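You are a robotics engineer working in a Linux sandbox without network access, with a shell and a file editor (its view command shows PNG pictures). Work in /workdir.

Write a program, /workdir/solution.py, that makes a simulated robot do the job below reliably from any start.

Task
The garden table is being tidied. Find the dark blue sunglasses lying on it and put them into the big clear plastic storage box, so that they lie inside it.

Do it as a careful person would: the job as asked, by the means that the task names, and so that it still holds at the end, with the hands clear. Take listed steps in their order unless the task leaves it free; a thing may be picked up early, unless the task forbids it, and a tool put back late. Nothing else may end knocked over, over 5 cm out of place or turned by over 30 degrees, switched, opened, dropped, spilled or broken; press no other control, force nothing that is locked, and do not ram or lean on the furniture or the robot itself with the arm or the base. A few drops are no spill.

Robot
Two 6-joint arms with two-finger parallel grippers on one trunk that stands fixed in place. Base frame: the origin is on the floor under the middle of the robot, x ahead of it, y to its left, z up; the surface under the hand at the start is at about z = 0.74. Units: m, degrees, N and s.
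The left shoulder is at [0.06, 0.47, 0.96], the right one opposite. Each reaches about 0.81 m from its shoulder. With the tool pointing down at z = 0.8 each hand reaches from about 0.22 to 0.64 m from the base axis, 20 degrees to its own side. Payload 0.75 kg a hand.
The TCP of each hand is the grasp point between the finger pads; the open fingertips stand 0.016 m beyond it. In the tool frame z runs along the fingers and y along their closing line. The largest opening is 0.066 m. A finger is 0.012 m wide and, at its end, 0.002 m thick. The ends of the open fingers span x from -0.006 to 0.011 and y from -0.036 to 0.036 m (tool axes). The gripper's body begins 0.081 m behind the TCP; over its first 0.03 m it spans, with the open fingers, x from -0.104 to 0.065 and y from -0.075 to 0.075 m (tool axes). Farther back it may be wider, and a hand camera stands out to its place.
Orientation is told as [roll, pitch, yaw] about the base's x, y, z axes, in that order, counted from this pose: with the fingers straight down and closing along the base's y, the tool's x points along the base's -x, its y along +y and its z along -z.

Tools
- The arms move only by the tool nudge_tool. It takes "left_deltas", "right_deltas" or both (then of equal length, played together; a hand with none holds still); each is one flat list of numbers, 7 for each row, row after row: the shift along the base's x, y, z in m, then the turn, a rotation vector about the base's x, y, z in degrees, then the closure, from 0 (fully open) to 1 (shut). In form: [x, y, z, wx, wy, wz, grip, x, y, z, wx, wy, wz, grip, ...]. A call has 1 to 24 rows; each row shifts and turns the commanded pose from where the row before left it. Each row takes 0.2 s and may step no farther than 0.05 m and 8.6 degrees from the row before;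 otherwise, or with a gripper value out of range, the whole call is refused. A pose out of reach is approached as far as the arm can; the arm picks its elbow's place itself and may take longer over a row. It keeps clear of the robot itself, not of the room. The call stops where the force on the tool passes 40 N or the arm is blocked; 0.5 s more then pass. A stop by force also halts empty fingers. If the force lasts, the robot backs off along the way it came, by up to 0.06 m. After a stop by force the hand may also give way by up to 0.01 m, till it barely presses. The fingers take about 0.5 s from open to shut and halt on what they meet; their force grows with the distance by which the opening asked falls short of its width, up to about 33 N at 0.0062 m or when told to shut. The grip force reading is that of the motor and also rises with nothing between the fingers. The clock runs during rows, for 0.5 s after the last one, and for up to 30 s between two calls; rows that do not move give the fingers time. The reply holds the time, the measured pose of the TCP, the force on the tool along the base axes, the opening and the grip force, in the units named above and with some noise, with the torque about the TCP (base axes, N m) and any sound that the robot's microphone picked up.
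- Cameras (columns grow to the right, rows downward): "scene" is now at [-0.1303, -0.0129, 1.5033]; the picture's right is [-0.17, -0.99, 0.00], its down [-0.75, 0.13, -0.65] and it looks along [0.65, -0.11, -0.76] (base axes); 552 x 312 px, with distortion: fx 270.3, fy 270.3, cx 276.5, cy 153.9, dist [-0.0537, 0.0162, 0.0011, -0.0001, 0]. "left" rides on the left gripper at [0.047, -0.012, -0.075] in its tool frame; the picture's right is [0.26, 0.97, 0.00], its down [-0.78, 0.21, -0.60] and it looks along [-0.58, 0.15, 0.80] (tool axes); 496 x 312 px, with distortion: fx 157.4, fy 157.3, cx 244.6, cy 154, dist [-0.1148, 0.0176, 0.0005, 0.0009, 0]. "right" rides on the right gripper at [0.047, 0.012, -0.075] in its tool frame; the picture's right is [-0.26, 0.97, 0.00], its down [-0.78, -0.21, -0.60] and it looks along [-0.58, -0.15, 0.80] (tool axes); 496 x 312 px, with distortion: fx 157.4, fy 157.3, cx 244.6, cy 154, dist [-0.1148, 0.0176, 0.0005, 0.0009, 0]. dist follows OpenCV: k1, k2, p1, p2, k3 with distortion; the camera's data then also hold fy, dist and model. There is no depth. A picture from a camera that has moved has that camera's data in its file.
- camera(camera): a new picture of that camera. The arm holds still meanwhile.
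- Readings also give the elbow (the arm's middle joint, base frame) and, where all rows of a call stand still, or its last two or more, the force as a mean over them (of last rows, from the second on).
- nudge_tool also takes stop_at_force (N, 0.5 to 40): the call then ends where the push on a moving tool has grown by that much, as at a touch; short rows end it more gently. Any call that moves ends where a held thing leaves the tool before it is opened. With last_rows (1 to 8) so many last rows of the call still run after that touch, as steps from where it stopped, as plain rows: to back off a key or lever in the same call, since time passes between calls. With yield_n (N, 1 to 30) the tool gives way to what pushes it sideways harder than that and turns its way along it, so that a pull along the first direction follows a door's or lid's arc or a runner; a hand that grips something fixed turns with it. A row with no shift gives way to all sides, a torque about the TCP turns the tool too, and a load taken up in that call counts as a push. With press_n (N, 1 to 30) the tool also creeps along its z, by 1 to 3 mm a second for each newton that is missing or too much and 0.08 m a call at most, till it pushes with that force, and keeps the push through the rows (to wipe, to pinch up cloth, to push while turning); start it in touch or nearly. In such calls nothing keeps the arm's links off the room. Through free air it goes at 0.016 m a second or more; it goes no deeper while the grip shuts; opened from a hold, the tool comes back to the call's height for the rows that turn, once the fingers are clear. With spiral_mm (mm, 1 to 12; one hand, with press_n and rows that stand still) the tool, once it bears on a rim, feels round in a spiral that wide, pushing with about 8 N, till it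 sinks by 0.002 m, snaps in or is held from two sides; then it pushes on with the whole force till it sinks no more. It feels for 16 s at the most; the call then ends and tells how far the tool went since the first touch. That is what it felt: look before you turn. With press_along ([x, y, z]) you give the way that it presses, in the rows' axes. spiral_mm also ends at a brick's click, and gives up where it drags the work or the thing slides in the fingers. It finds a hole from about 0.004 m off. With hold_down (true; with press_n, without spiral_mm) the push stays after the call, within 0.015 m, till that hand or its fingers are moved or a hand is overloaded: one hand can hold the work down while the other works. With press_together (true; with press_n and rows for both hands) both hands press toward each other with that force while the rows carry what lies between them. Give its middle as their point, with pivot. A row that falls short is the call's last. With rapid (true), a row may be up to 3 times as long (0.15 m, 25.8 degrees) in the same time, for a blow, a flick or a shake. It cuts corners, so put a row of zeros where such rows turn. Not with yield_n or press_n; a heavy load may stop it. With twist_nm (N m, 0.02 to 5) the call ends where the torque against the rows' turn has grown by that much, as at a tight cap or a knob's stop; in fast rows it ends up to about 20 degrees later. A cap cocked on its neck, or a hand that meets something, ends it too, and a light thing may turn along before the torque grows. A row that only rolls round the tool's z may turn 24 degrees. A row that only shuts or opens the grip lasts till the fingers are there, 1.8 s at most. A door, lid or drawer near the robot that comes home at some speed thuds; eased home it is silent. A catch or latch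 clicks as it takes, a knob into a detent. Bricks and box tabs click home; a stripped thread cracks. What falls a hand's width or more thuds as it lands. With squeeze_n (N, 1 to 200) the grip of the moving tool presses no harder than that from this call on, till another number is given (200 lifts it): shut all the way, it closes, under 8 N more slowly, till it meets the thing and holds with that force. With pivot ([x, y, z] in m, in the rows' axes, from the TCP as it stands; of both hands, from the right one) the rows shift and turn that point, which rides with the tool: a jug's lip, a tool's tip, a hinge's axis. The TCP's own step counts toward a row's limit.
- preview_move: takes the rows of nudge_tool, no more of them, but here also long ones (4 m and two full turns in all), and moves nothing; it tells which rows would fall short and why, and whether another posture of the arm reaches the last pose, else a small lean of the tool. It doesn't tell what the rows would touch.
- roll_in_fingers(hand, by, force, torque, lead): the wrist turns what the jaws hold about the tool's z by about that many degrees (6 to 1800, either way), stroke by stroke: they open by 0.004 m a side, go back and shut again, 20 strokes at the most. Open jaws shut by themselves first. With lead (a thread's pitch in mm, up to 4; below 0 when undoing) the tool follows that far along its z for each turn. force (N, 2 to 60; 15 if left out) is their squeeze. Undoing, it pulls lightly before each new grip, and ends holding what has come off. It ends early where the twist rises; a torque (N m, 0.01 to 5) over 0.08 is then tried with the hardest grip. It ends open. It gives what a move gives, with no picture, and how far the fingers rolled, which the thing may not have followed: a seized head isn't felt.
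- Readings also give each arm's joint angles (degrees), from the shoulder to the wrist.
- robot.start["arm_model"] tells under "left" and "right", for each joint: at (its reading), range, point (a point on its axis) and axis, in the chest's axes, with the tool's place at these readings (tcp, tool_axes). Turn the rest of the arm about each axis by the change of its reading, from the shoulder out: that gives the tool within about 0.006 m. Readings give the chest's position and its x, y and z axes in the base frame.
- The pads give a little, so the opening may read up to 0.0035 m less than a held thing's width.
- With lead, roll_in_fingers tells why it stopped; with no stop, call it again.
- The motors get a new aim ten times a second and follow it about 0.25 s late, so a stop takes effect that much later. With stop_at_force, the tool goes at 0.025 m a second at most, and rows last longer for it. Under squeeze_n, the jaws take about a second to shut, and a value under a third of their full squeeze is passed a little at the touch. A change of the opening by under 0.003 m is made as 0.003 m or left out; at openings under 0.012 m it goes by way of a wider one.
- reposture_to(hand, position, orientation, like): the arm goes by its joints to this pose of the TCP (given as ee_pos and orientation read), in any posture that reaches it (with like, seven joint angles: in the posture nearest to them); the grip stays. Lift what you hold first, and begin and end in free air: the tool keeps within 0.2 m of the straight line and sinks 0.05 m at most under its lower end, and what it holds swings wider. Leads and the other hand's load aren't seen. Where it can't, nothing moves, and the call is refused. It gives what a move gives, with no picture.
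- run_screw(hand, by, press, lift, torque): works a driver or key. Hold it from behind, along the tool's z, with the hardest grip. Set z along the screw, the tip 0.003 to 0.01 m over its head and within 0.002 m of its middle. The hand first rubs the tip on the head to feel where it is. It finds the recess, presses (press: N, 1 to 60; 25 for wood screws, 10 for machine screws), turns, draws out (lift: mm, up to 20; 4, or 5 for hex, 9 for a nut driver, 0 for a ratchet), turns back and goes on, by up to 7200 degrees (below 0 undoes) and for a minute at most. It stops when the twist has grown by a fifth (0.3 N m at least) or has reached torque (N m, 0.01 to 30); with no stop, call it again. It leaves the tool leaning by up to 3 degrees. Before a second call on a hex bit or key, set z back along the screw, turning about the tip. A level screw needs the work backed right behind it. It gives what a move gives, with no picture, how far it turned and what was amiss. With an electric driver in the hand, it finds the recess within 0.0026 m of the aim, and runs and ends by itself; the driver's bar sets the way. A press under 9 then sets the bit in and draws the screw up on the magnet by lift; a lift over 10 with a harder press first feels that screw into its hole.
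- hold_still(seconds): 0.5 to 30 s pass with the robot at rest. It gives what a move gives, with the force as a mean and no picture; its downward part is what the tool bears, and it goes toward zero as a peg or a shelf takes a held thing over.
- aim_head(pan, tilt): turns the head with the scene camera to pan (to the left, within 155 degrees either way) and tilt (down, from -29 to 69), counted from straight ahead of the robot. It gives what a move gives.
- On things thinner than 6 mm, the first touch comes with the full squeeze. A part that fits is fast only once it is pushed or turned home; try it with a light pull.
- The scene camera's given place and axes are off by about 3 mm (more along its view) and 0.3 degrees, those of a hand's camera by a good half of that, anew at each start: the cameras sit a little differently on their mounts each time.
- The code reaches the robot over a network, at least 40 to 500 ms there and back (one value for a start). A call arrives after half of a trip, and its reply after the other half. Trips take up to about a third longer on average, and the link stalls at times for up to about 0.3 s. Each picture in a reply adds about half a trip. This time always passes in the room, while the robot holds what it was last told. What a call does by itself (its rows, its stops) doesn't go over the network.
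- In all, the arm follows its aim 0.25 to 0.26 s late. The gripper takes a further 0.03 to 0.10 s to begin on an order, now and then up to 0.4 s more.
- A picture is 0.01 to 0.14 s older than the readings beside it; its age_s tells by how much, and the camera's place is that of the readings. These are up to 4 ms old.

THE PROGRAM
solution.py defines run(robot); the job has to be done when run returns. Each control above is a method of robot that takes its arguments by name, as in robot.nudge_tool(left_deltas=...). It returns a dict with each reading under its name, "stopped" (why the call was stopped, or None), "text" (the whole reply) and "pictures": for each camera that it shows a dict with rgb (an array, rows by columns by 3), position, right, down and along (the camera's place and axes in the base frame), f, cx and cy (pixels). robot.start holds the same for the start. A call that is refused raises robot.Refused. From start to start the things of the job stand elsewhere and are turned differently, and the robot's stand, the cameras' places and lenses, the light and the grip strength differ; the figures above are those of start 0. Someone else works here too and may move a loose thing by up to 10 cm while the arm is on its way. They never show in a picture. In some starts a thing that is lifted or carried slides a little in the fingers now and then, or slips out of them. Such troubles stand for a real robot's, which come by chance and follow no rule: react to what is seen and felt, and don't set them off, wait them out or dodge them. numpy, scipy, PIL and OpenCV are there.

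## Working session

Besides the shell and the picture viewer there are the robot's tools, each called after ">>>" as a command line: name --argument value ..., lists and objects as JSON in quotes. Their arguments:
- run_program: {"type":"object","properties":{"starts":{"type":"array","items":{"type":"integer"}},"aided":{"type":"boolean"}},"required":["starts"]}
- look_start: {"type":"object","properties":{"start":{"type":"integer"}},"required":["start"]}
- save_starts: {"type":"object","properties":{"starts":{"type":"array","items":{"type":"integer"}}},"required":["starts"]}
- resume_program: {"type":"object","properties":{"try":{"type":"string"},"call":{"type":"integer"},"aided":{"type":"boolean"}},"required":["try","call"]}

Start 0 reads:
time: 0.0
left_ee_pos: [0.2805, 0.0744, 1.1034]
left_orientation: [0.7, 0.3, 0.0]
left_contact_force: [0.6, 0.3, -0.2]
left_ft_torque: [0.0, -0.03, 0.01]
left_width: 0.0659
left_grip_force: 0.0
left_joint angles: [60.9, 22.3, 0.0, 50.6, 0.0, 107.9, 60.8]
left_elbow: [0.142, 0.3219, 1.215]
right_ee_pos: [0.417, -0.3364, 1.0817]
right_orientation: [-0.4, 0.5, -0.1]
right_contact_force: [-0.3, -1.0, -0.8]
right_ft_torque: [-0.01, -0.03, -0.02]
right_width: 0.0659
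right_grip_force: 0.1
right_joint angles: [20.6, 4.9, 0.0, 79.9, -0.2, 95.9, 20.6]
right_elbow: [0.1389, -0.44, 1.2542]
chest position: [0.0, 0.0001, 0.9602]
chest axes: [[1.0, 0.0, 0.0], [0.0, 1.0, 0.0], [0.0, 0.0, 1.0]]
head pan, tilt: [-9.5, 49.1]
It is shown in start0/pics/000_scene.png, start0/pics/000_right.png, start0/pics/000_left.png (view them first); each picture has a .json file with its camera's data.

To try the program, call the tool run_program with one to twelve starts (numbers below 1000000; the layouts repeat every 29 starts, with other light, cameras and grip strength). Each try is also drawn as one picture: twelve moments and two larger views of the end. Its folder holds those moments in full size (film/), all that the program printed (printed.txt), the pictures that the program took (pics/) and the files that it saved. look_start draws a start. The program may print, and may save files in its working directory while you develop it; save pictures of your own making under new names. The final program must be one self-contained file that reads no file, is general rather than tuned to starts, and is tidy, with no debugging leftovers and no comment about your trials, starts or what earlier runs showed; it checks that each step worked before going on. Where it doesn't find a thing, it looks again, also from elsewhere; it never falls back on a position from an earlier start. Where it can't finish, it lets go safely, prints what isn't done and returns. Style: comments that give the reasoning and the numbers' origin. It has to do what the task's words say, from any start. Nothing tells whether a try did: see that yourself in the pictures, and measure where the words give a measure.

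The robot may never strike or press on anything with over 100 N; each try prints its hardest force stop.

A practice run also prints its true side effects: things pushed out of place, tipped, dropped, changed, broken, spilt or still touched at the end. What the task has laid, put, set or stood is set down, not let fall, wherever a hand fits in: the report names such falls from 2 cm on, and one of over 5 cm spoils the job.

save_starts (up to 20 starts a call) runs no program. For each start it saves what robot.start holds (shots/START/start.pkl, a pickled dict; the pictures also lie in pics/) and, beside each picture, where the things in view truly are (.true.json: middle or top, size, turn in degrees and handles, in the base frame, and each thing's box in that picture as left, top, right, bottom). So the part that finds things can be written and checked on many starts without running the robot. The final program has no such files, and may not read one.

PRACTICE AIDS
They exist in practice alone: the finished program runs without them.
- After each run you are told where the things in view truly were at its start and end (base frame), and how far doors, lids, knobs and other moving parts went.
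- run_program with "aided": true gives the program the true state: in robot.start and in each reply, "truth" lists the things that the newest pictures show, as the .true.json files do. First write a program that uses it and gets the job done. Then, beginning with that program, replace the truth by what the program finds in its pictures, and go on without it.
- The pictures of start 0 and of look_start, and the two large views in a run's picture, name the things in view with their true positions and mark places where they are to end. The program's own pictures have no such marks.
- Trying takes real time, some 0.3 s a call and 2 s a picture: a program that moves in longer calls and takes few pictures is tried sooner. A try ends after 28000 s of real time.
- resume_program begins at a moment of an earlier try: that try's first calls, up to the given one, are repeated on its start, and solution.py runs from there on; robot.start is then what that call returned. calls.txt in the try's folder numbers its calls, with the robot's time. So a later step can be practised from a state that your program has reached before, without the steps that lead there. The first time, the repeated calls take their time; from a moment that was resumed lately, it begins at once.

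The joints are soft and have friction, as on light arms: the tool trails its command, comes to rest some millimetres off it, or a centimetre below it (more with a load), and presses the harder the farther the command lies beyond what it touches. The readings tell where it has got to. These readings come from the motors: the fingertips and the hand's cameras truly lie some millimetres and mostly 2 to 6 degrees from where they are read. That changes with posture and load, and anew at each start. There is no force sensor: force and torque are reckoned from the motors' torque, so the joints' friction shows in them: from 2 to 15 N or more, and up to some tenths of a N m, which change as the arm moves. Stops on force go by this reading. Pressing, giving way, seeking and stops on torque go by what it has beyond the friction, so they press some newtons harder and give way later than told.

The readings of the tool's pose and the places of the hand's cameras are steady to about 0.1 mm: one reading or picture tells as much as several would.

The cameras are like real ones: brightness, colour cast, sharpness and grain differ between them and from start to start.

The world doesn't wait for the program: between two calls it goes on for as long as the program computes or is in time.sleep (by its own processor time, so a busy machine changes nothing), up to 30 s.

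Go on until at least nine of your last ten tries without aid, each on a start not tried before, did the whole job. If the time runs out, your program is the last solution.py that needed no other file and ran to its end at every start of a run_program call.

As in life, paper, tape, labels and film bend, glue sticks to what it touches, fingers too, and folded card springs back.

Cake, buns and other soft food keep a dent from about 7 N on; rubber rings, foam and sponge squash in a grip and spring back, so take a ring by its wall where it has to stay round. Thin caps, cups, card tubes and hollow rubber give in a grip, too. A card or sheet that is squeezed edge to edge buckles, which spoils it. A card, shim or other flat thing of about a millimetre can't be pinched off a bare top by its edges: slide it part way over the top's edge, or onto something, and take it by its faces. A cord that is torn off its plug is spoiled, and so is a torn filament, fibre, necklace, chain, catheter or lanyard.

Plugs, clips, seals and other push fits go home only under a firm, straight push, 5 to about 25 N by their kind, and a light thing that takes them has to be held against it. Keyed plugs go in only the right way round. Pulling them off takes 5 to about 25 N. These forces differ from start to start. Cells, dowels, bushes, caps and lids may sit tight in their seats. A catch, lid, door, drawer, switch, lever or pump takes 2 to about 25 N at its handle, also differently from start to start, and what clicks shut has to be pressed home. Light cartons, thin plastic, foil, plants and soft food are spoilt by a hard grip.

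```bash
cd /workdir; ls -laR . | head -50; cat start0/pics/*.json; nproc; python3 -c "import cv2, scipy, numpy; print(cv2.__version__, scipy.__version__, numpy.__version__)"; pip list 2>/dev/null
```

```text
.:
total 16
drwxr-xr-x  4 agent agent 4096 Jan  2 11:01 .
drwxr-xr-x 22 root  root  4096 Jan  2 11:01 ..
drwxr-xr-x  2 agent agent 4096 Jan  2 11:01 pics
drwxr-xr-x  3 agent agent 4096 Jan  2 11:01 start0

./pics:
total 8
drwxr-xr-x 2 agent agent 4096 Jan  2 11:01 .
drwxr-xr-x 4 agent agent 4096 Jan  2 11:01 ..

./start0:
total 12
drwxr-xr-x 3 agent agent 4096 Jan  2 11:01 .
drwxr-xr-x 4 agent agent 4096 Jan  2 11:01 ..
drwxr-xr-x 2 agent agent 4096 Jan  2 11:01 pics

./start0/pics:
total 836
drwxr-xr-x 2 agent agent   4096 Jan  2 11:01 .
drwxr-xr-x 3 agent agent   4096 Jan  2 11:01 ..
-rw-r--r-- 1 agent agent    275 Jan  1  1970 000_left.json
-rw-r--r-- 1 agent agent 254758 Jan  1  1970 000_left.png
-rw-r--r-- 1 agent agent    276 Jan  1  1970 000_right.json
-rw-r--r-- 1 agent agent 242283 Jan  1  1970 000_right.png
-rw-r--r-- 1 agent agent    279 Jan  1  1970 000_scene.json
-rw-r--r-- 1 agent agent 328125 Jan  1  1970 000_scene.png
{"position": [0.2334, 0.0609, 1.1789], "right": [-0.2571, 0.9663, 0.0125], "down": [0.7784, 0.1994, 0.5952], "along": [0.5727, 0.1627, -0.8035], "f": 157.4, "cx": 244.6, "cy": 154.0, "fy": 157.3, "dist": [-0.1148, 0.0176, 0.0005, 0.0009, 0], "model": "radial", "age_s": 0.02}{"position": [0.3699, -0.3231, 1.1573], "right": [0.2555, 0.9668, -0.0086], "down": [0.7806, -0.201, 0.5918], "along": [0.5704, -0.158, -0.806], "f": 157.4, "cx": 244.6, "cy": 154.0, "fy": 157.3, "dist": [-0.1148, 0.0176, 0.0005, 0.0009, 0], "model": "radial", "age_s": 0.044}{"position": [-0.1303, -0.0129, 1.5033], "right": [-0.1658, -0.9862, 0.0], "down": [-0.7459,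 0.1254, -0.6541], "along": [0.645, -0.1085, -0.7564], "f": 270.3, "cx": 276.5, "cy": 153.9, "fy": 270.3, "dist": [-0.0537, 0.0162, 0.0011, -0.0001, 0], "model": "radial", "age_s": 0.023}2
4.12.0 1.16.1 2.3.5
```

View /workdir/start0/pics/000_scene.png

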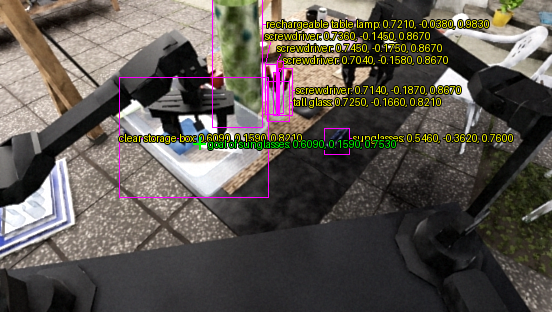

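View /workdir/start0/pics/000_right.png

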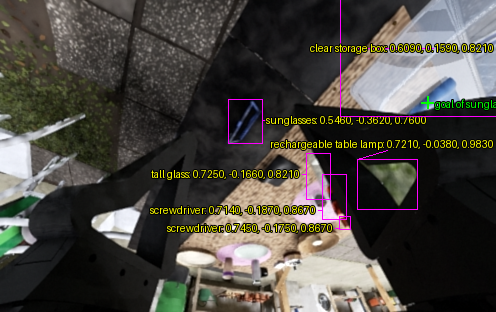

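View /workdir/start0/pics/000_left.png

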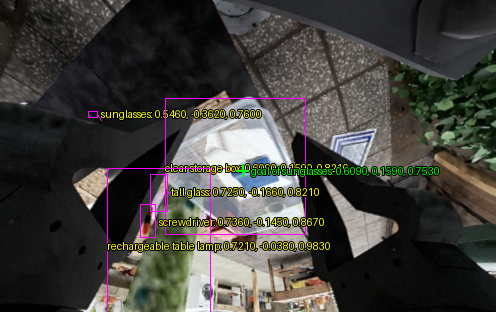

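>>> save_starts --starts '[0,1,2,3,4,5,6,7,8,9,10,11,12,13,14,15,16,17,18,19]'

```text
shots/0: start.pkl, pics/000_scene.true.json, pics/000_right.true.json, pics/000_left.true.json
shots/1: start.pkl, pics/000_scene.true.json, pics/000_right.true.json, pics/000_left.true.json
shots/2: start.pkl, pics/000_scene.true.json, pics/000_right.true.json, pics/000_left.true.json
shots/3: start.pkl, pics/000_scene.true.json, pics/000_right.true.json, pics/000_left.true.json
shots/4: start.pkl, pics/000_scene.true.json, pics/000_right.true.json, pics/000_left.true.json
shots/5: start.pkl, pics/000_scene.true.json, pics/000_right.true.json, pics/000_left.true.json
shots/6: start.pkl, pics/000_scene.true.json, pics/000_right.true.json, pics/000_left.true.json
shots/7: start.pkl, pics/000_scene.true.json, pics/000_right.true.json, pics/000_left.true.json
shots/8: start.pkl, pics/000_scene.true.json, pics/000_right.true.json, pics/000_left.true.json
shots/9: start.pkl, pics/000_scene.true.json, pics/000_right.true.json, pics/000_left.true.json
shots/10: start.pkl, pics/000_scene.true.json, pics/000_right.true.json, pics/000_left.true.json
shots/11: start.pkl, pics/000_scene.true.json, pics/000_right.true.json, pics/000_left.true.json
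shots/12: start.pkl, pics/000_scene.true.json, pics/000_right.true.json, pics/000_left.true.json
shots/13: start.pkl, pics/000_scene.true.json, pics/000_right.true.json, pics/000_left.true.json
shots/14: start.pkl, pics/000_scene.true.json, pics/000_right.true.json, pics/000_left.true.json
shots/15: start.pkl, pics/000_scene.true.json, pics/000_right.true.json, pics/000_left.true.json
shots/16: start.pkl, pics/000_scene.true.json, pics/000_right.true.json, pics/000_left.true.json
shots/17: start.pkl, pics/000_scene.true.json, pics/000_right.true.json, pics/000_left.true.json
shots/18: start.pkl, pics/000_scene.true.json, pics/000_right.true.json, pics/000_left.true.json
shots/19: start.pkl, pics/000_scene.true.json, pics/000_right.true.json, pics/000_left.true.json
```

>>> look_start --start 1

```text
time: 0.0
left_ee_pos: [0.3139, 0.1634, 1.0811]
left_orientation: [0.5, 0.5, -0.1]
left_contact_force: [-1.1, 0.3, -0.1]
left_ft_torque: [0.02, 0.01, -0.01]
left_width: 0.0659
left_grip_force: 0.1
left_joint angles: [50.3, 8.3, 0.0, 75.4, 0.1, 97.0, 50.2]
left_elbow: [0.1251, 0.3911, 1.2482]
right_ee_pos: [0.2697, -0.1066, 1.1132]
right_orientation: [-0.7, 0.4, 0.1]
right_contact_force: [-0.5, 1.0, -0.2]
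right_ft_torque: [-0.01, -0.03, 0.0]
right_width: 0.0659
right_grip_force: 0.0
right_joint angles: [60.0, 14.4, 0.0, 60.7, 0.0, 105.6, 59.9]
right_elbow: [0.126, -0.3559, 1.236]
chest position: [0.0, 0.0, 0.96]
chest axes: [[1.0, 0.0, 0.0], [0.0, 1.0, 0.0], [0.0, 0.0, 1.0]]
head pan, tilt: [-1.4, 38.2]
pictures: runs/002_start1/pics/000_scene.png, runs/002_start1/pics/000_right.png, runs/002_start1/pics/000_left.png
```

```bash
cd /workdir; ls -R shots/0 runs; cat shots/0/pics/000_scene.true.json; python3 -c "
import pickle
d=pickle.load(open('shots/0/start.pkl','rb'))
for k,v in d.items():
    if k=='pictures':
        for c,p in v.items(): print(c,{kk:(vv if kk!='rgb' else vv.shape) for kk,vv in p.items()})
    else: print(k,':',v)
"
```

```text
runs:
002_start1

runs/002_start1:
pics

runs/002_start1/pics:
000_left.json
000_left.png
000_right.json
000_right.png
000_scene.json
000_scene.png

shots/0:
pics
start.pkl

shots/0/pics:
000_left.json
000_left.png
000_left.true.json
000_right.json
000_right.png
000_right.true.json
000_scene.json
000_scene.png
000_scene.true.json
{"time_s": 0.0, "things": [{"name": "sunglasses", "centre": [0.546, -0.362, 0.76], "size": [0.136, 0.047, 0.04], "yaw": -45.0, "tilt": 1, "foot_top_z": [0.739, 0.78], "box": [324, 128, 349, 154]}, {"name": "clear storage box", "centre": [0.609, 0.159, 0.821], "size": [0.3, 0.46, 0.15], "yaw": 129.0, "tilt": 0, "foot_top_z": [0.746, 0.896], "box": [119, 77, 268, 197]}, {"name": "screwdriver", "centre": [0.714, -0.187, 0.867], "size": [0.022, 0.022, 0.228], "yaw": 138.0, "tilt": 10, "foot_top_z": [0.752, 0.981], "box": [278, 68, 292, 115]}, {"name": "screwdriver", "centre": [0.704, -0.158, 0.867], "size": [0.022, 0.022, 0.228], "yaw": 135.0, "tilt": 10, "foot_top_z": [0.752, 0.981], "box": [273, 72, 279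, 115]}, {"name": "screwdriver", "centre": [0.745, -0.175, 0.867], "size": [0.022, 0.022, 0.228], "yaw": 134.0, "tilt": 10, "foot_top_z": [0.752, 0.981], "box": [277, 61, 283, 113]}, {"name": "screwdriver", "centre": [0.736, -0.145, 0.867], "size": [0.022, 0.022, 0.228], "yaw": 137.0, "tilt": 10, "foot_top_z": [0.752, 0.981], "box": [265, 64, 276, 114]}, {"name": "rechargeable table lamp", "centre": [0.721, -0.038, 0.983], "size": [0.132, 0.132, 0.475], "yaw": 135.0, "tilt": 0, "foot_top_z": [0.746, 1.221], "box": [212, -8, 262, 127]}, {"name": "tall glass", "centre": [0.725, -0.166, 0.821], "size": [0.084, 0.08, 0.15], "yaw": 135.0, "tilt": 0, "foot_top_z": [0.746, 0.896], "box": [267, 81, 289, 121]}]}stopped : None
text : time: 0.0
left_ee_pos: [0.2805, 0.0744, 1.1034]
left_orientation: [0.7, 0.3, 0.0]
left_contact_force: [0.6, 0.3, -0.2]
left_ft_torque: [0.0, -0.03, 0.01]
left_width: 0.0659
left_grip_force: 0.0
left_joint angles: [60.9, 22.3, 0.0, 50.6, 0.0, 107.9, 60.8]
left_elbow: [0.142, 0.3219, 1.215]
right_ee_pos: [0.417, -0.3364, 1.0817]
right_orientation: [-0.4, 0.5, -0.1]
right_contact_force: [-0.3, -1.0, -0.8]
right_ft_torque: [-0.01, -0.03, -0.02]
right_width: 0.0659
right_grip_force: 0.1
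right_joint angles: [20.6, 4.9, 0.0, 79.9, -0.2, 95.9, 20.6]
right_elbow: [0.1389, -0.44, 1.2542]
chest position: [0.0, 0.0001, 0.9602]
chest axes: [[1.0, 0.0, 0.0], [0.0, 1.0, 0.0], [0.0, 0.0, 1.0]]
head pan, tilt: [-9.5, 49.1]
time : 0.0
left_ee_pos : [0.2805, 0.0744, 1.1034]
left_orientation : [0.7, 0.3, 0.0]
left_contact_force : [0.6, 0.3, -0.2]
left_ft_torque : [0.0, -0.03, 0.01]
left_width : 0.0659
left_grip_force : 0.0
left_joint angles : [60.9, 22.3, 0.0, 50.6, 0.0, 107.9, 60.8]
left_elbow : [0.142, 0.3219, 1.215]
right_ee_pos : [0.417, -0.3364, 1.0817]
right_orientation : [-0.4, 0.5, -0.1]
right_contact_force : [-0.3, -1.0, -0.8]
right_ft_torque : [-0.01, -0.03, -0.02]
right_width : 0.0659
right_grip_force : 0.1
right_joint angles : [20.6, 4.9, 0.0, 79.9, -0.2, 95.9, 20.6]
right_elbow : [0.1389, -0.44, 1.2542]
chest position : [0.0, 0.0001, 0.9602]
chest axes : [[1.0, 0.0, 0.0], [0.0, 1.0, 0.0], [0.0, 0.0, 1.0]]
head pan, tilt : [-9.5, 49.1]
scene {'position': array([-0.1303, -0.0129,  1.5033]), 'right': array([-0.1658, -0.9862,  0.    ]), 'down': array([-0.7459,  0.1254, -0.6541]), 'along': array([ 0.645 , -0.1085, -0.7564]), 'f': 270.3, 'cx': 276.5, 'cy': 153.9, 'fy': 270.3, 'dist': array([-0.0537,  0.0162,  0.0011, -0.0001,  0.    ]), 'model': 'radial', 'age_s': 0.023, 'rgb': (312, 552, 3)}
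right {'position': array([ 0.3699, -0.3231,  1.1573]), 'right': array([ 0.2555,  0.9668, -0.0086]), 'down': array([ 0.7806, -0.201 ,  0.5918]), 'along': array([ 0.5704, -0.158 , -0.806 ]), 'f': 157.4, 'cx': 244.6, 'cy': 154.0, 'fy': 157.3, 'dist': array([-0.1148,  0.0176,  0.0005,  0.0009,  0.    ]), 'model': 'radial', 'age_s': 0.044, 'rgb': (312, 496, 3)}
left {'position': array([0.2334, 0.0609, 1.1789]), 'right': array([-0.2571,  0.9663,  0.0125]), 'down': array([0.7784, 0.1994, 0.5952]), 'along': array([ 0.5727,  0.1627, -0.8035]), 'f': 157.4, 'cx': 244.6, 'cy': 154.0, 'fy': 157.3, 'dist': array([-0.1148,  0.0176,  0.0005,  0.0009,  0.    ]), 'model': 'radial', 'age_s': 0.02, 'rgb': (312, 496, 3)}
arm_model : {'left': {'at': [60.88, 22.29, 0.0, 50.63, -0.01, 107.89, 60.81], 'range': [[-175.0, 175.0], [-104.0, 70.0], [0.0, 0.0], [2.0, 178.0], [-175.0, 175.0], [-105.0, 126.0], [-175.0, 175.0]], 'point': [[0.06, 0.47, -0.0481], [0.06, 0.47, 0.0], [0.06, 0.47, 0.0], [0.1422, 0.3225, 0.255], [0.2352, 0.1555, 0.3137], [0.2818, 0.072, 0.3431], [0.2811, 0.0732, 0.2384]], 'axis': [[0.0, 0.0, -1.0], [0.8736, 0.4867, 0.0], [0.0, 0.0, 0.0], [0.8736, 0.4867, 0.0], [-0.4653, 0.835, -0.2937], [0.8735, 0.4867, 0.0001], [0.0068, -0.0124, 0.9999]], 'slides': [False, False, False, False, False, False, False], 'tcp': [0.2805, 0.0744, 0.1434], 'tool_axes': [[-1.0, 0.0002, 0.006], [0.0003, 0.9999, 0.0124], [-0.006, 0.0124, -0.9999]]}, 'right': {'at': [20.59, 4.86, 0.0, 79.89, -0.16, 95.91, 20.59], 'range': [[-175.0, 175.0], [-104.0, 70.0], [0.0, 0.0], [2.0, 178.0], [-175.0, 175.0], [-105.0, 126.0], [-175.0, 175.0]], 'point': [[0.06, -0.47, -0.048], [0.06, -0.47, 0.0], [0.06, -0.47, 0.0], [0.1393, -0.4402, 0.2939], [0.3258, -0.3701, 0.3122], [0.419, -0.3351, 0.3213], [0.418, -0.3358, 0.2166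]], 'axis': [[0.0, 0.0, 1.0], [-0.3517, 0.9361, 0.0], [0.0, 0.0, 0.0], [-0.3517, 0.9361, 0.0], [0.9322, 0.3503, 0.0915], [-0.3515, 0.9362, -0.0027], [-0.0098, -0.0066, -0.9999]], 'slides': [False, False, False, False, False, False, False], 'tcp': [0.4171, -0.3364, 0.1216], 'tool_axes': [[-1.0, 0.0009, 0.009], [0.0009, 1.0, -0.0066], [-0.009, -0.0066, -0.9999]]}}
```

View /workdir/runs/002_start1/pics/000_scene.png

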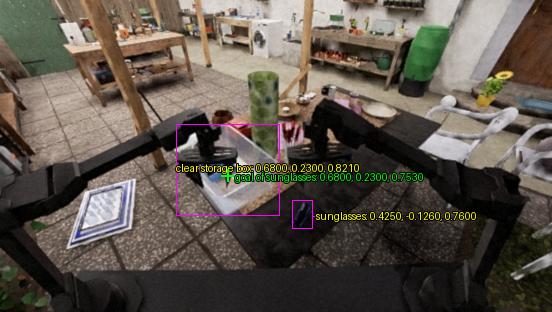

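```bash
cd /workdir; mkdir -p dev view; cat > dev/common.py <<'E'
import pickle, json, numpy as np, cv2
def load(s):
    d=pickle.load(open(f'/workdir/shots/{s}/start.pkl','rb'))
    tr={}
    for c in ('scene','left','right'):
        for t in json.load(open(f'/workdir/shots/{s}/pics/000_{c}.true.json'))['things']:
            tr.setdefault(t['name'],t)
    return d,tr
def montage(ims,cols):
    h=max(i.shape[0] for i in ims); w=max(i.shape[1] for i in ims)
    rows=(len(ims)+cols-1)//cols
    M=np.zeros((rows*h,cols*w,3),np.uint8)
    for k,i in enumerate(ims):
        if i.ndim==2: i=np.dstack([i]*3)
        M[k//cols*h:k//cols*h+i.shape[0],k%cols*w:k%cols*w+i.shape[1]]=i
    return M
def save(p,rgb): cv2.imwrite(p,np.ascontiguousarray(rgb[...,::-1]))
E
cat > dev/m1.py <<'E'
from common import *
ims=[]
for s in range(20):
    d,tr=load(s)
    p=d['pictures']['scene']
    print(s,p['position'],p['f'],p['rgb'].shape,d['head pan, tilt'],d['left_ee_pos'],d['right_ee_pos'], d['pictures']['left']['f'],d['pictures']['left']['rgb'].shape)
    for n,t in tr.items():
        if n!='screwdriver': print('     ',n,t['centre'],t['size'],t['yaw'],t['tilt'],t['foot_top_z'])
    im=p['rgb'].copy(); cv2.putText(im,str(s),(5,20),0,0.7,(255,255,0),2); ims.append(im)
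save('../view/m0.png',montage(ims[:9],3)); save('../view/m1.png',montage(ims[9:],3))
E
cd dev; python3 m1.py
```

```text
0 [-0.1303 -0.0129  1.5033] 270.3 (312, 552, 3) [-9.5, 49.1] [0.2805, 0.0744, 1.1034] [0.417, -0.3364, 1.0817] 157.4 (312, 496, 3)
      sunglasses [0.546, -0.362, 0.76] [0.136, 0.047, 0.04] -45.0 1 [0.739, 0.78]
      clear storage box [0.609, 0.159, 0.821] [0.3, 0.46, 0.15] 129.0 0 [0.746, 0.896]
      rechargeable table lamp [0.721, -0.038, 0.983] [0.132, 0.132, 0.475] 135.0 0 [0.746, 1.221]
      tall glass [0.725, -0.166, 0.821] [0.084, 0.08, 0.15] 135.0 0 [0.746, 0.896]
1 [-0.1208 -0.0021  1.5191] 215.7 (312, 552, 3) [-1.4, 38.2] [0.3139, 0.1634, 1.0811] [0.2697, -0.1066, 1.1132] 157.4 (312, 496, 3)
      sunglasses [0.425, -0.126, 0.76] [0.136, 0.047, 0.04] 151.0 1 [0.739, 0.78]
      clear storage box [0.68, 0.23, 0.821] [0.3, 0.46, 0.15] 129.0 0 [0.746, 0.896]
2 [-0.1325 -0.0129  1.5   ] 236.6 (312, 552, 3) [-9.8, 51.5] [0.2624, 0.1242, 1.0811] [0.3093, -0.1729, 1.0805] 157.4 (312, 496, 3)
      sunglasses [0.463, -0.214, 0.76] [0.136, 0.047, 0.04] 90.0 1 [0.739, 0.78]
      clear storage box [0.609, 0.159, 0.821] [0.3, 0.46, 0.15] 129.0 0 [0.746, 0.896]
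      rechargeable table lamp [0.721, -0.038, 0.983] [0.132, 0.132, 0.475] 135.0 0 [0.746, 1.221]
3 [-0.1232 -0.0103  1.5151] 240.4 (312, 552, 3) [-7.0, 40.9] [0.2889, 0.0303, 1.0803] [0.3494, -0.2303, 1.0815] 157.4 (312, 496, 3)
      sunglasses [0.509, -0.425, 0.76] [0.136, 0.047, 0.04] 155.0 1 [0.739, 0.78]
      clear storage box [0.609, 0.159, 0.821] [0.3, 0.46, 0.15] 129.0 0 [0.746, 0.896]
      rechargeable table lamp [0.721, -0.038, 0.983] [0.132, 0.132, 0.475] 135.0 0 [0.746, 1.221]
4 [-0.1234 -0.0024  1.5135] 232.3 (312, 552, 3) [-1.6, 41.9] [0.2818, 0.0705, 1.0808] [0.3756, -0.2597, 1.0806] 157.4 (312, 496, 3)
      sunglasses [0.433, -0.35, 0.76] [0.136, 0.047, 0.04] -103.0 1 [0.739, 0.78]
      clear storage box [0.609, 0.159, 0.821] [0.3, 0.46, 0.15] 129.0 0 [0.746, 0.896]
      rechargeable table lamp [0.721, -0.038, 0.983] [0.132, 0.132, 0.475] 135.0 0 [0.746, 1.221]
5 [-0.1302 -0.0111  1.5029] 253.0 (312, 552, 3) [-8.2, 49.4] [0.2672, 0.1155, 1.1234] [0.2652, -0.1174, 1.0804] 157.4 (312, 496, 3)
      sunglasses [0.467, -0.198, 0.76] [0.136, 0.047, 0.04] 45.0 1 [0.739, 0.78]
      clear storage box [0.609, 0.159, 0.821] [0.3, 0.46, 0.15] 129.0 0 [0.746, 0.896]
6 [-0.1272 -0.0046  1.5068] 249.9 (312, 552, 3) [-3.3, 46.6] [0.263, 0.1228, 1.0804] [0.277, -0.0871, 1.0796] 157.4 (312, 496, 3)
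      sunglasses [0.532, -0.187, 0.76] [0.136, 0.047, 0.04] 160.0 1 [0.739, 0.78]
      clear storage box [0.68, 0.23, 0.821] [0.3, 0.46, 0.15] 129.0 0 [0.746, 0.896]
7 [-0.1229  0.0065  1.5147] 227.2 (312, 552, 3) [4.4, 41.1] [0.2794, 0.0789, 1.0812] [0.2976, -0.1935, 1.1401] 157.4 (312, 496, 3)
      sunglasses [0.566, -0.287, 0.76] [0.136, 0.047, 0.04] -22.0 1 [0.739, 0.78]
      clear storage box [0.609, 0.159, 0.821] [0.3, 0.46, 0.15] 129.0 0 [0.746, 0.896]
8 [-0.1347  0.0283  1.5032] 219.8 (312, 552, 3) [21.4, 49.3] [0.3171, 0.1581, 1.0806] [0.2826, -0.0646, 1.0802] 157.4 (312, 496, 3)
      sunglasses [0.422, -0.055, 0.76] [0.136, 0.047, 0.04] -1.0 1 [0.739, 0.78]
      clear storage box [0.644, 0.194, 0.821] [0.3, 0.46, 0.15] 129.0 0 [0.746, 0.896]
9 [-0.131  -0.0059  1.501 ] 229.4 (312, 552, 3) [-4.4, 50.8] [0.279, 0.0805, 1.0809] [0.3099, -0.1716, 1.1023] 157.4 (312, 496, 3)
      sunglasses [0.343, -0.256, 0.76] [0.136, 0.047, 0.04] 79.0 1 [0.739, 0.78]
      clear storage box [0.609, 0.159, 0.821] [0.3, 0.46, 0.15] 129.0 0 [0.746, 0.896]
      rechargeable table lamp [0.721, -0.038, 0.983] [0.132, 0.132, 0.475] 135.0 0 [0.746, 1.221]
10 [-0.1304 -0.0233  1.5069] 275.5 (312, 552, 3) [-16.9, 46.5] [0.2827, 0.0658, 1.0805] [0.3048, -0.1807, 1.0816] 157.4 (312, 496, 3)
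      sunglasses [0.436, -0.288, 0.76] [0.136, 0.047, 0.04] 57.0 1 [0.739, 0.78]
      clear storage box [0.644, 0.194, 0.821] [0.3, 0.46, 0.15] 129.0 0 [0.746, 0.896]
11 [-0.1243  0.0239  1.5188] 208.2 (312, 552, 3) [16.1, 38.3] [0.2609, 0.127, 1.0807] [0.2819, -0.0682, 1.0801] 157.4 (312, 496, 3)
      sunglasses [0.407, -0.096, 0.76] [0.136, 0.047, 0.04] -30.0 1 [0.739, 0.78]
      clear storage box [0.644, 0.194, 0.821] [0.3, 0.46, 0.15] 129.0 0 [0.746, 0.896]
12 [-0.1386 -0.0272  1.4974] 230.3 (312, 552, 3) [-21.7, 53.5] [0.2867, 0.0462, 1.0796] [0.3523, -0.2254, 1.081] 157.4 (312, 496, 3)
      sunglasses [0.519, -0.348, 0.76] [0.136, 0.047, 0.04] 45.0 1 [0.739, 0.78]
      clear storage box [0.609, 0.159, 0.821] [0.3, 0.46, 0.15] 129.0 0 [0.746, 0.896]
      rechargeable table lamp [0.721, -0.038, 0.983] [0.132, 0.132, 0.475] 135.0 0 [0.746, 1.221]
13 [-0.1268 -0.0223  1.5125] 213.8 (312, 552, 3) [-15.5, 42.6] [0.2851, 0.0578, 1.0804] [0.2946, -0.7499, 1.0685] 157.4 (312, 496, 3)
      sunglasses [0.581, -0.317, 0.76] [0.136, 0.047, 0.04] 106.0 1 [0.739, 0.78]
      clear storage box [0.609, 0.159, 0.821] [0.3, 0.46, 0.15] 129.0 0 [0.746, 0.896]
14 [-0.1284 -0.0079  1.5052] 246.6 (312, 552, 3) [-5.7, 47.7] [0.2743, 0.0965, 1.0814] [0.27, -0.1074, 1.1112] 157.4 (312, 496, 3)
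      sunglasses [0.461, -0.201, 0.76] [0.136, 0.047, 0.04] 131.0 1 [0.739, 0.78]
      clear storage box [0.609, 0.159, 0.821] [0.3, 0.46, 0.15] 129.0 0 [0.746, 0.896]
15 [-0.1275 -0.0219  1.5112] 228.2 (312, 552, 3) [-15.4, 43.5] [0.2748, 0.0939, 1.0807] [0.3861, -0.2728, 1.0808] 157.4 (312, 496, 3)
      sunglasses [0.537, -0.362, 0.76] [0.136, 0.047, 0.04] 136.0 1 [0.739, 0.78]
      clear storage box [0.609, 0.159, 0.821] [0.3, 0.46, 0.15] 129.0 0 [0.746, 0.896]
      rechargeable table lamp [0.721, -0.038, 0.983] [0.132, 0.132, 0.475] 135.0 0 [0.746, 1.221]
      tall glass [0.725, -0.166, 0.821] [0.084, 0.08, 0.15] 135.0 0 [0.746, 0.896]
16 [-0.1252  0.0034  1.5102] 232.7 (312, 552, 3) [2.4, 44.2] [0.2612, 0.1271, 1.1304] [0.3162, -0.1596, 1.0805] 157.4 (312, 496, 3)
      sunglasses [0.45, -0.205, 0.76] [0.136, 0.047, 0.04] -56.0 1 [0.739, 0.78]
      clear storage box [0.644, 0.194, 0.821] [0.3, 0.46, 0.15] 129.0 0 [0.746, 0.896]
17 [-1.323e-01  1.200e-03  1.499e+00] 241.9 (312, 552, 3) [0.9, 52.3] [0.2685, 0.1101, 1.081] [0.3038, -0.1826, 1.0806] 157.4 (312, 496, 3)
      sunglasses [0.402, -0.258, 0.76] [0.136, 0.047, 0.04] 162.0 1 [0.739, 0.78]
      clear storage box [0.609, 0.159, 0.821] [0.3, 0.46, 0.15] 129.0 0 [0.746, 0.896]
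      rechargeable table lamp [0.721, -0.038, 0.983] [0.132, 0.132, 0.475] 135.0 0 [0.746, 1.221]
18 [-0.1233  0.0028  1.5116] 217.0 (312, 552, 3) [1.9, 42.7] [0.2739, 0.0969, 1.1217] [0.3029, -0.1836, 1.0812] 157.4 (312, 496, 3)
      sunglasses [0.439, -0.217, 0.76] [0.136, 0.047, 0.04] 99.0 1 [0.739, 0.78]
      clear storage box [0.609, 0.159, 0.821] [0.3, 0.46, 0.15] 129.0 0 [0.746, 0.896]
      rechargeable table lamp [0.721, -0.038, 0.983] [0.132, 0.132, 0.475] 135.0 0 [0.746, 1.221]
19 [-0.1246 -0.0078  1.5117] 259.2 (312, 552, 3) [-5.4, 43.1] [0.2764, 0.0891, 1.0803] [0.2986, -0.1905, 1.1114] 157.4 (312, 496, 3)
      sunglasses [0.593, -0.345, 0.76] [0.136, 0.047, 0.04] 143.0 1 [0.739, 0.78]
      clear storage box [0.609, 0.159, 0.821] [0.3, 0.46, 0.15] 129.0 0 [0.746, 0.896]
```

View /workdir/view/m0.png

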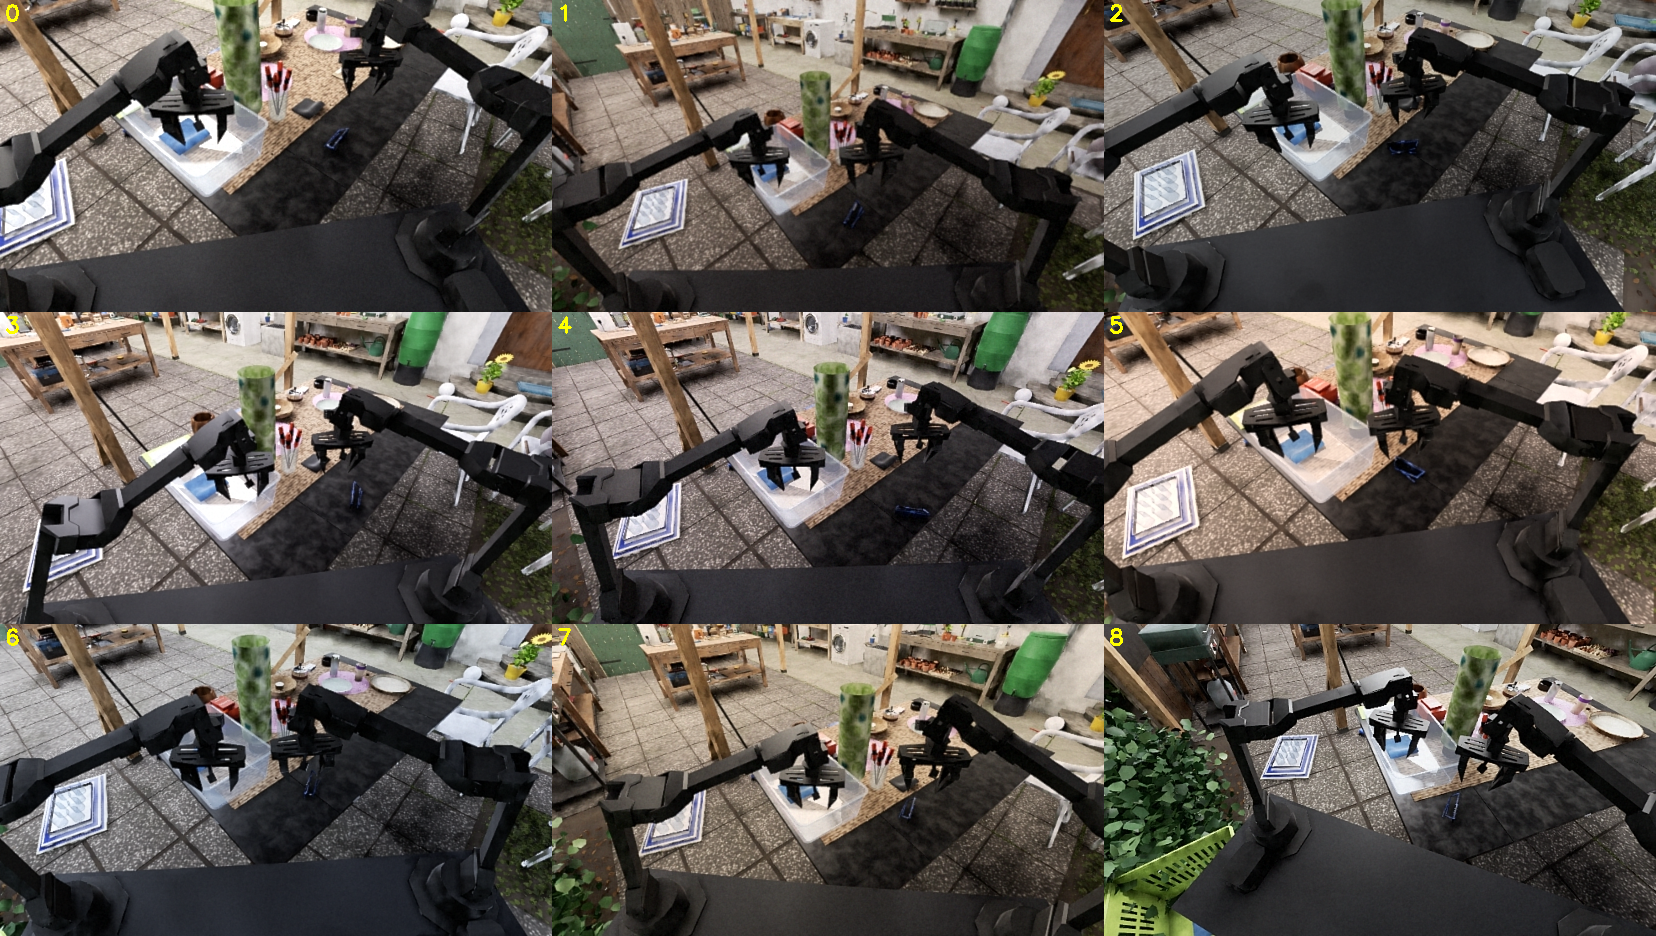

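View /workdir/view/m1.png

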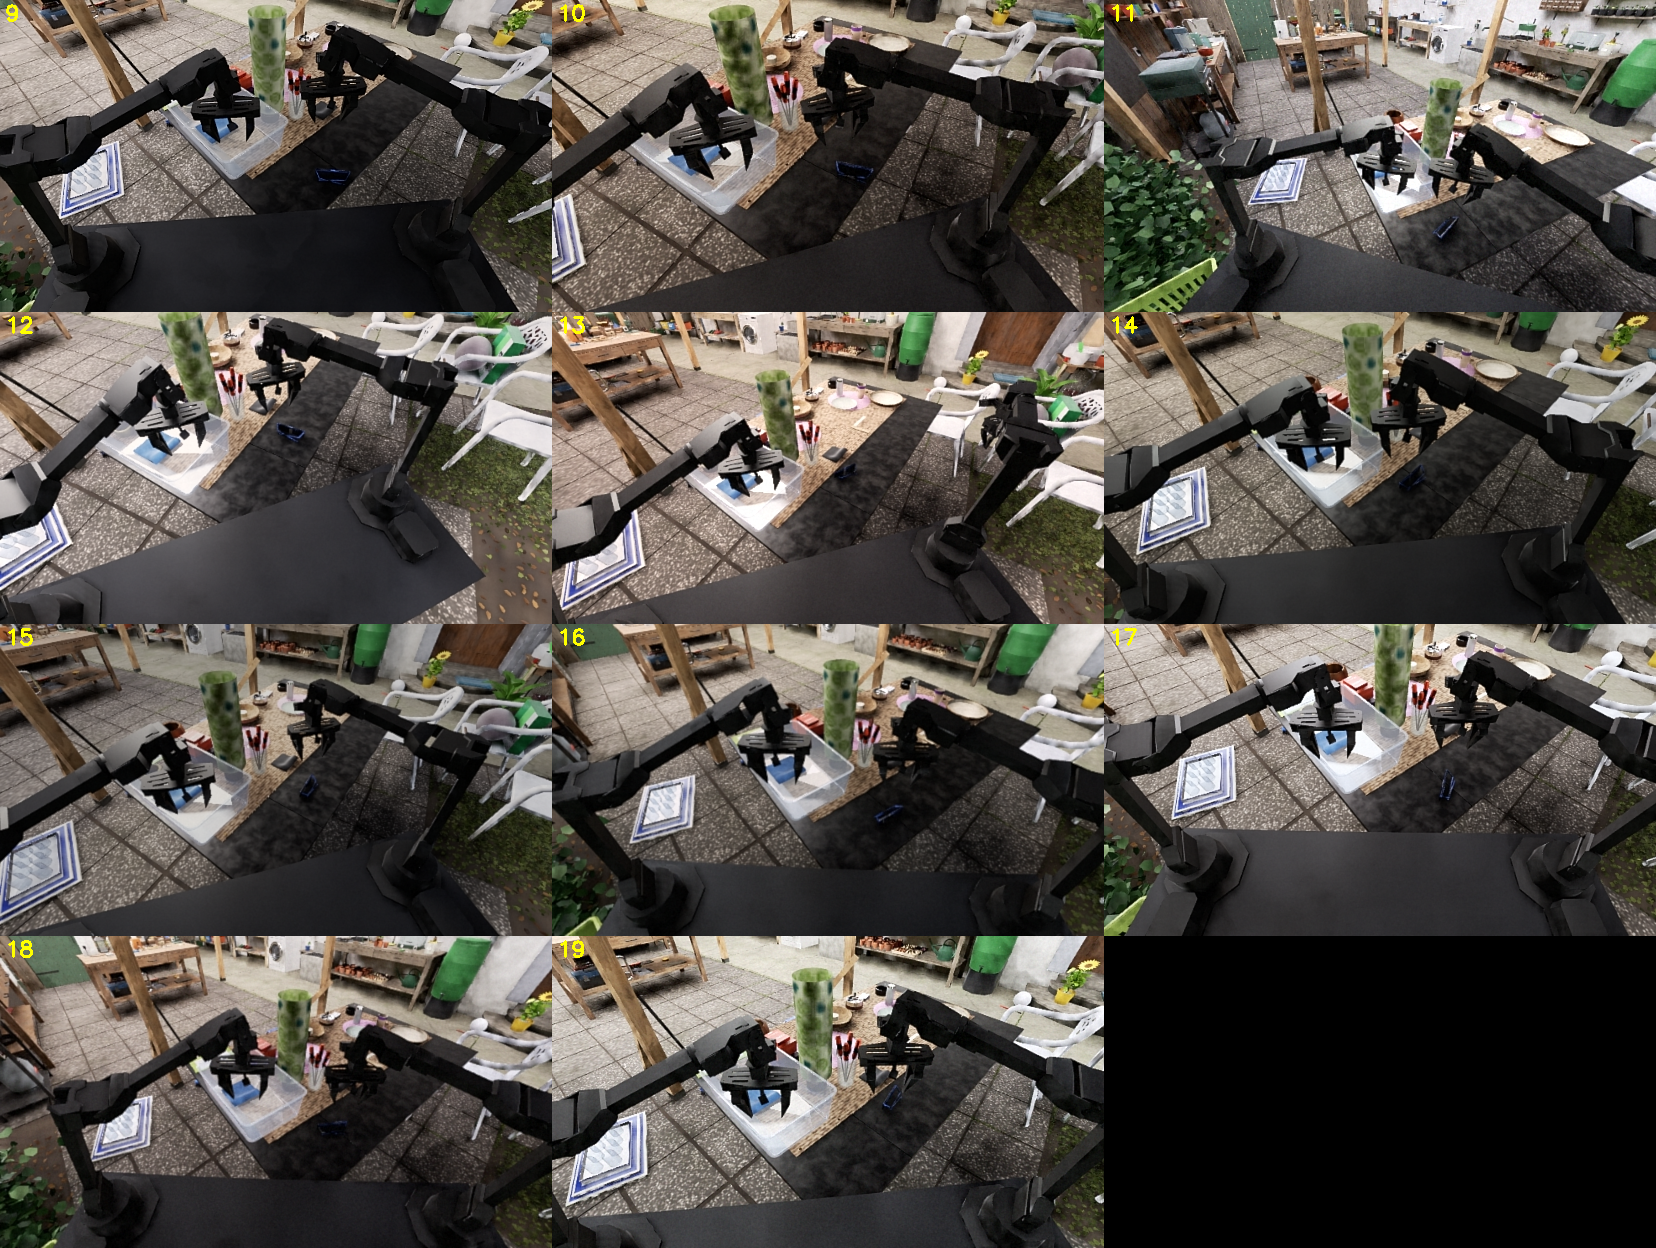

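```bash
cd /workdir/dev; cat > m2.py <<'E'
from common import *
d,tr=load(0)
ims=[cv2.resize(d['pictures'][c]['rgb'],None,fx=2,fy=2,interpolation=cv2.INTER_CUBIC) for c in ('left','right')]
def ortho(p,z,x0=0.1,x1=1.1,y0=-0.7,y1=0.6,res=0.002):
    xs=np.arange(x1,x0,-res); ys=np.arange(y1,y0,-res)
    X,Y=np.meshgrid(xs,ys,indexing='ij')
    P=np.stack([X,Y,np.full_like(X,z)],-1)-p['position']
    a=P@p['along']; u=P@p['right']/a; v=P@p['down']/a
    k1,k2,p1,p2,k3=p['dist']; r2=u*u+v*v; g=1+k1*r2+k2*r2*r2
    U=(u*g+2*p1*u*v+p2*(r2+2*u*u))*p['f']+p['cx']; V=(v*g+p1*(r2+2*v*v)+2*p2*u*v)*p['fy']+p['cy']
    U[a<0.01]=-9
    im=cv2.remap(p['rgb'],U.astype('f4'),V.astype('f4'),cv2.INTER_CUBIC)
    for x in np.arange(0.2,1.1,0.1):
        for y in np.arange(-0.6,0.6,0.1):
            cv2.circle(im,(int(round((y1-y)/res)),int(round((x1-x)/res))),2 if abs(y)>1e-6 and abs(x-.5)>1e-6 else 3,(255,255,0),-1)
    return im
save('../view/a.png',montage(ims,2))
o=[]
for s in (13,1):
    d,tr=load(s); o.append(ortho(d['pictures']['scene'],0.74))
save('../view/b.png',montage(o,2))
E
python3 m2.py
```

```text
(no output)
```

View /workdir/view/a.png

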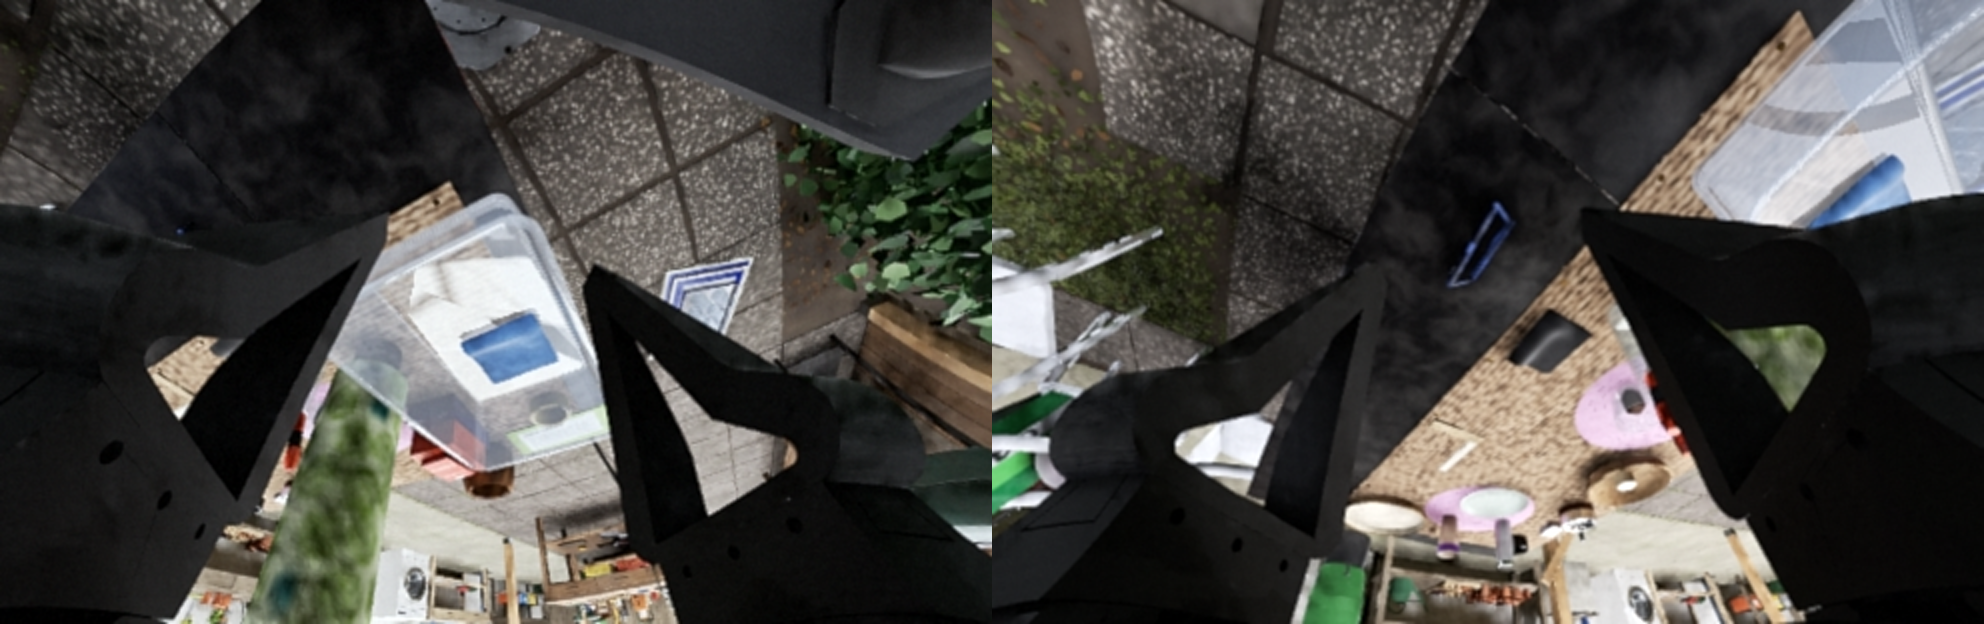

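View /workdir/view/b.png

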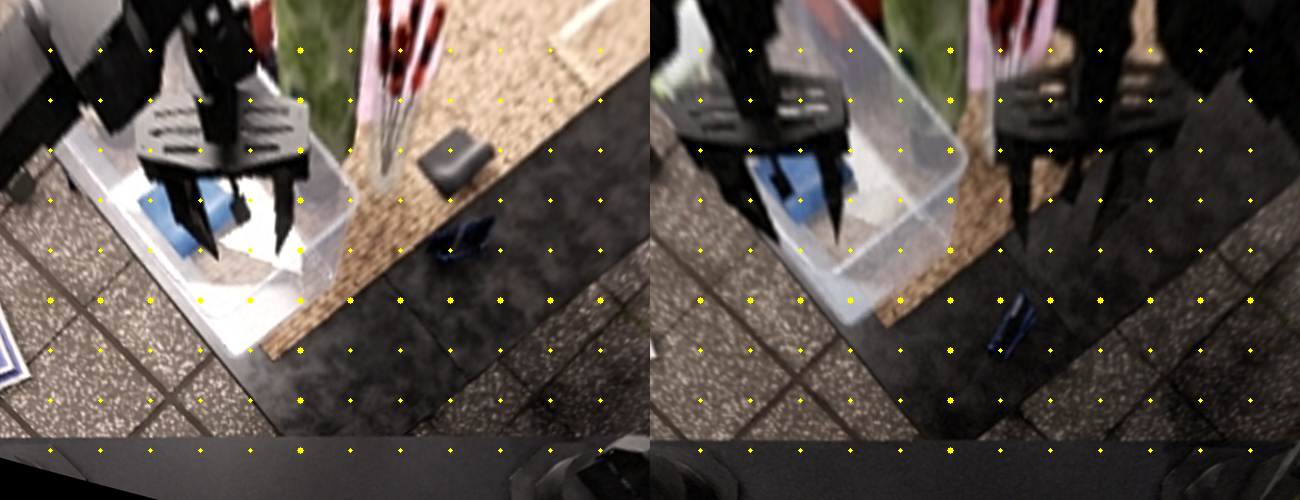

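```bash
cd /workdir; cat > dev/explib.py <<'E'
import numpy as np, pickle
from scipy.spatial.transform import Rotation as Rot
R0=np.diag([-1.,1.,-1.])
def ori2R(o): return Rot.from_euler('xyz',o,degrees=True).as_matrix()@R0
class Bot:
    def __init__(s,robot):
        s.r=robot; s.last=robot.start; s.log=[]
        s.cmd={h:(np.array(s.last[h+'_ee_pos']),ori2R(s.last[h+'_orientation'])) for h in('left','right')}
        s.grip={'left':0.,'right':0.}
    def show(s,h,tag=''):
        l=s.last; p,R=s.cmd[h]
        print(tag,h,'t',l['time'],'cmd',p.round(4),Rot.from_matrix(R@R0).as_euler('xyz',degrees=True).round(1),'err',((np.array(l[h+'_ee_pos'])-p)*1000).round(1),l[h+'_orientation'],'F',l[h+'_contact_force'],'w',l[h+'_width'],l[h+'_grip_force'],'q',l[h+'_joint angles'],l['stopped'],list(l.get('pictures',{})))
    def go(s,h,p,o,grip=None,step=0.04,extra=0,**kw):
        p=np.array(p,float); R=ori2R(o) if np.ndim(o)==1 else o
        p0,Ra=s.cmd[h]
        if grip is not None: s.grip[h]=grip
        w=Rot.from_matrix(R@Ra.T).as_rotvec(degrees=True)
        n=int(max(1,np.ceil(np.linalg.norm(p-p0)/step),np.ceil(np.linalg.norm(w)/8)))
        rows=[[*((p-p0)/n),*(w/n),s.grip[h]]]*n+[[0]*6+[s.grip[h]]]*extra
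        for i in range(0,len(rows),24):
            s.last=s.r.nudge_tool(**{h+'_deltas':[float(x) for r in rows[i:i+24] for x in r]},**kw)
        s.cmd[h]=(p,R); s.show(h)
    def pic(s,c,tag=''):
        r=s.r.camera(camera=c); s.log.append((tag,c,r)); return r
    def dump(s): pickle.dump(s.log,open('log.pkl','wb'))
E
cat dev/explib.py > solution.py; cat >> solution.py <<'E'
def run(robot):
    b=Bot(robot)
    g=[t for t in robot.start['truth'] if t['name']=='sunglasses'] if isinstance(robot.start['truth'],list) else None
    print(robot.start['truth'])
    g=g[0]; c=np.array(g['centre'])
    b.go('left',[0.3,0.45,1.1],[0,0,0]); print(b.last['text'])
    for i in range(2): b.go('left',[0.3,0.45,1.1],[0,0,0])
    b.go('right',[0.3,-0.55,1.1],[0,0,0])
    r=b.pic('scene'); print(r.keys()); print(r['text'])
    r=robot.aim_head(pan=10,tilt=45); print(r['text'], r.get('pictures',{}).keys())
    b.pic('scene')
    b.go('left',[0.45,0.15,1.08],[0,0,0]); b.pic('left')
    b.go('left',[0.5,0.12,1.0],[0,0,0]); b.pic('left')
    b.go('left',[0.5,0.12,1.0],[0,0,-50]); b.pic('left')
    b.go('left',[0.45,0.15,1.05],[0,25,0]); b.pic('left')
    b.go('left',[0.3,0.45,1.1],[0,0,0])
    for yaw in (-45,0,45,90):
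        b.go('right',[c[0],c[1],0.88],[0,0,yaw]); b.pic('right')
        b.go('right',[c[0],c[1],0.82],[0,0,yaw]); b.pic('right')
        b.go('right',[c[0],c[1],0.88],[0,0,yaw])
    print(robot.preview_move(right_deltas=[0,0.45,0.1,0,0,-90,0])['text'])
    b.dump()
E
```

```text
(no output)
```

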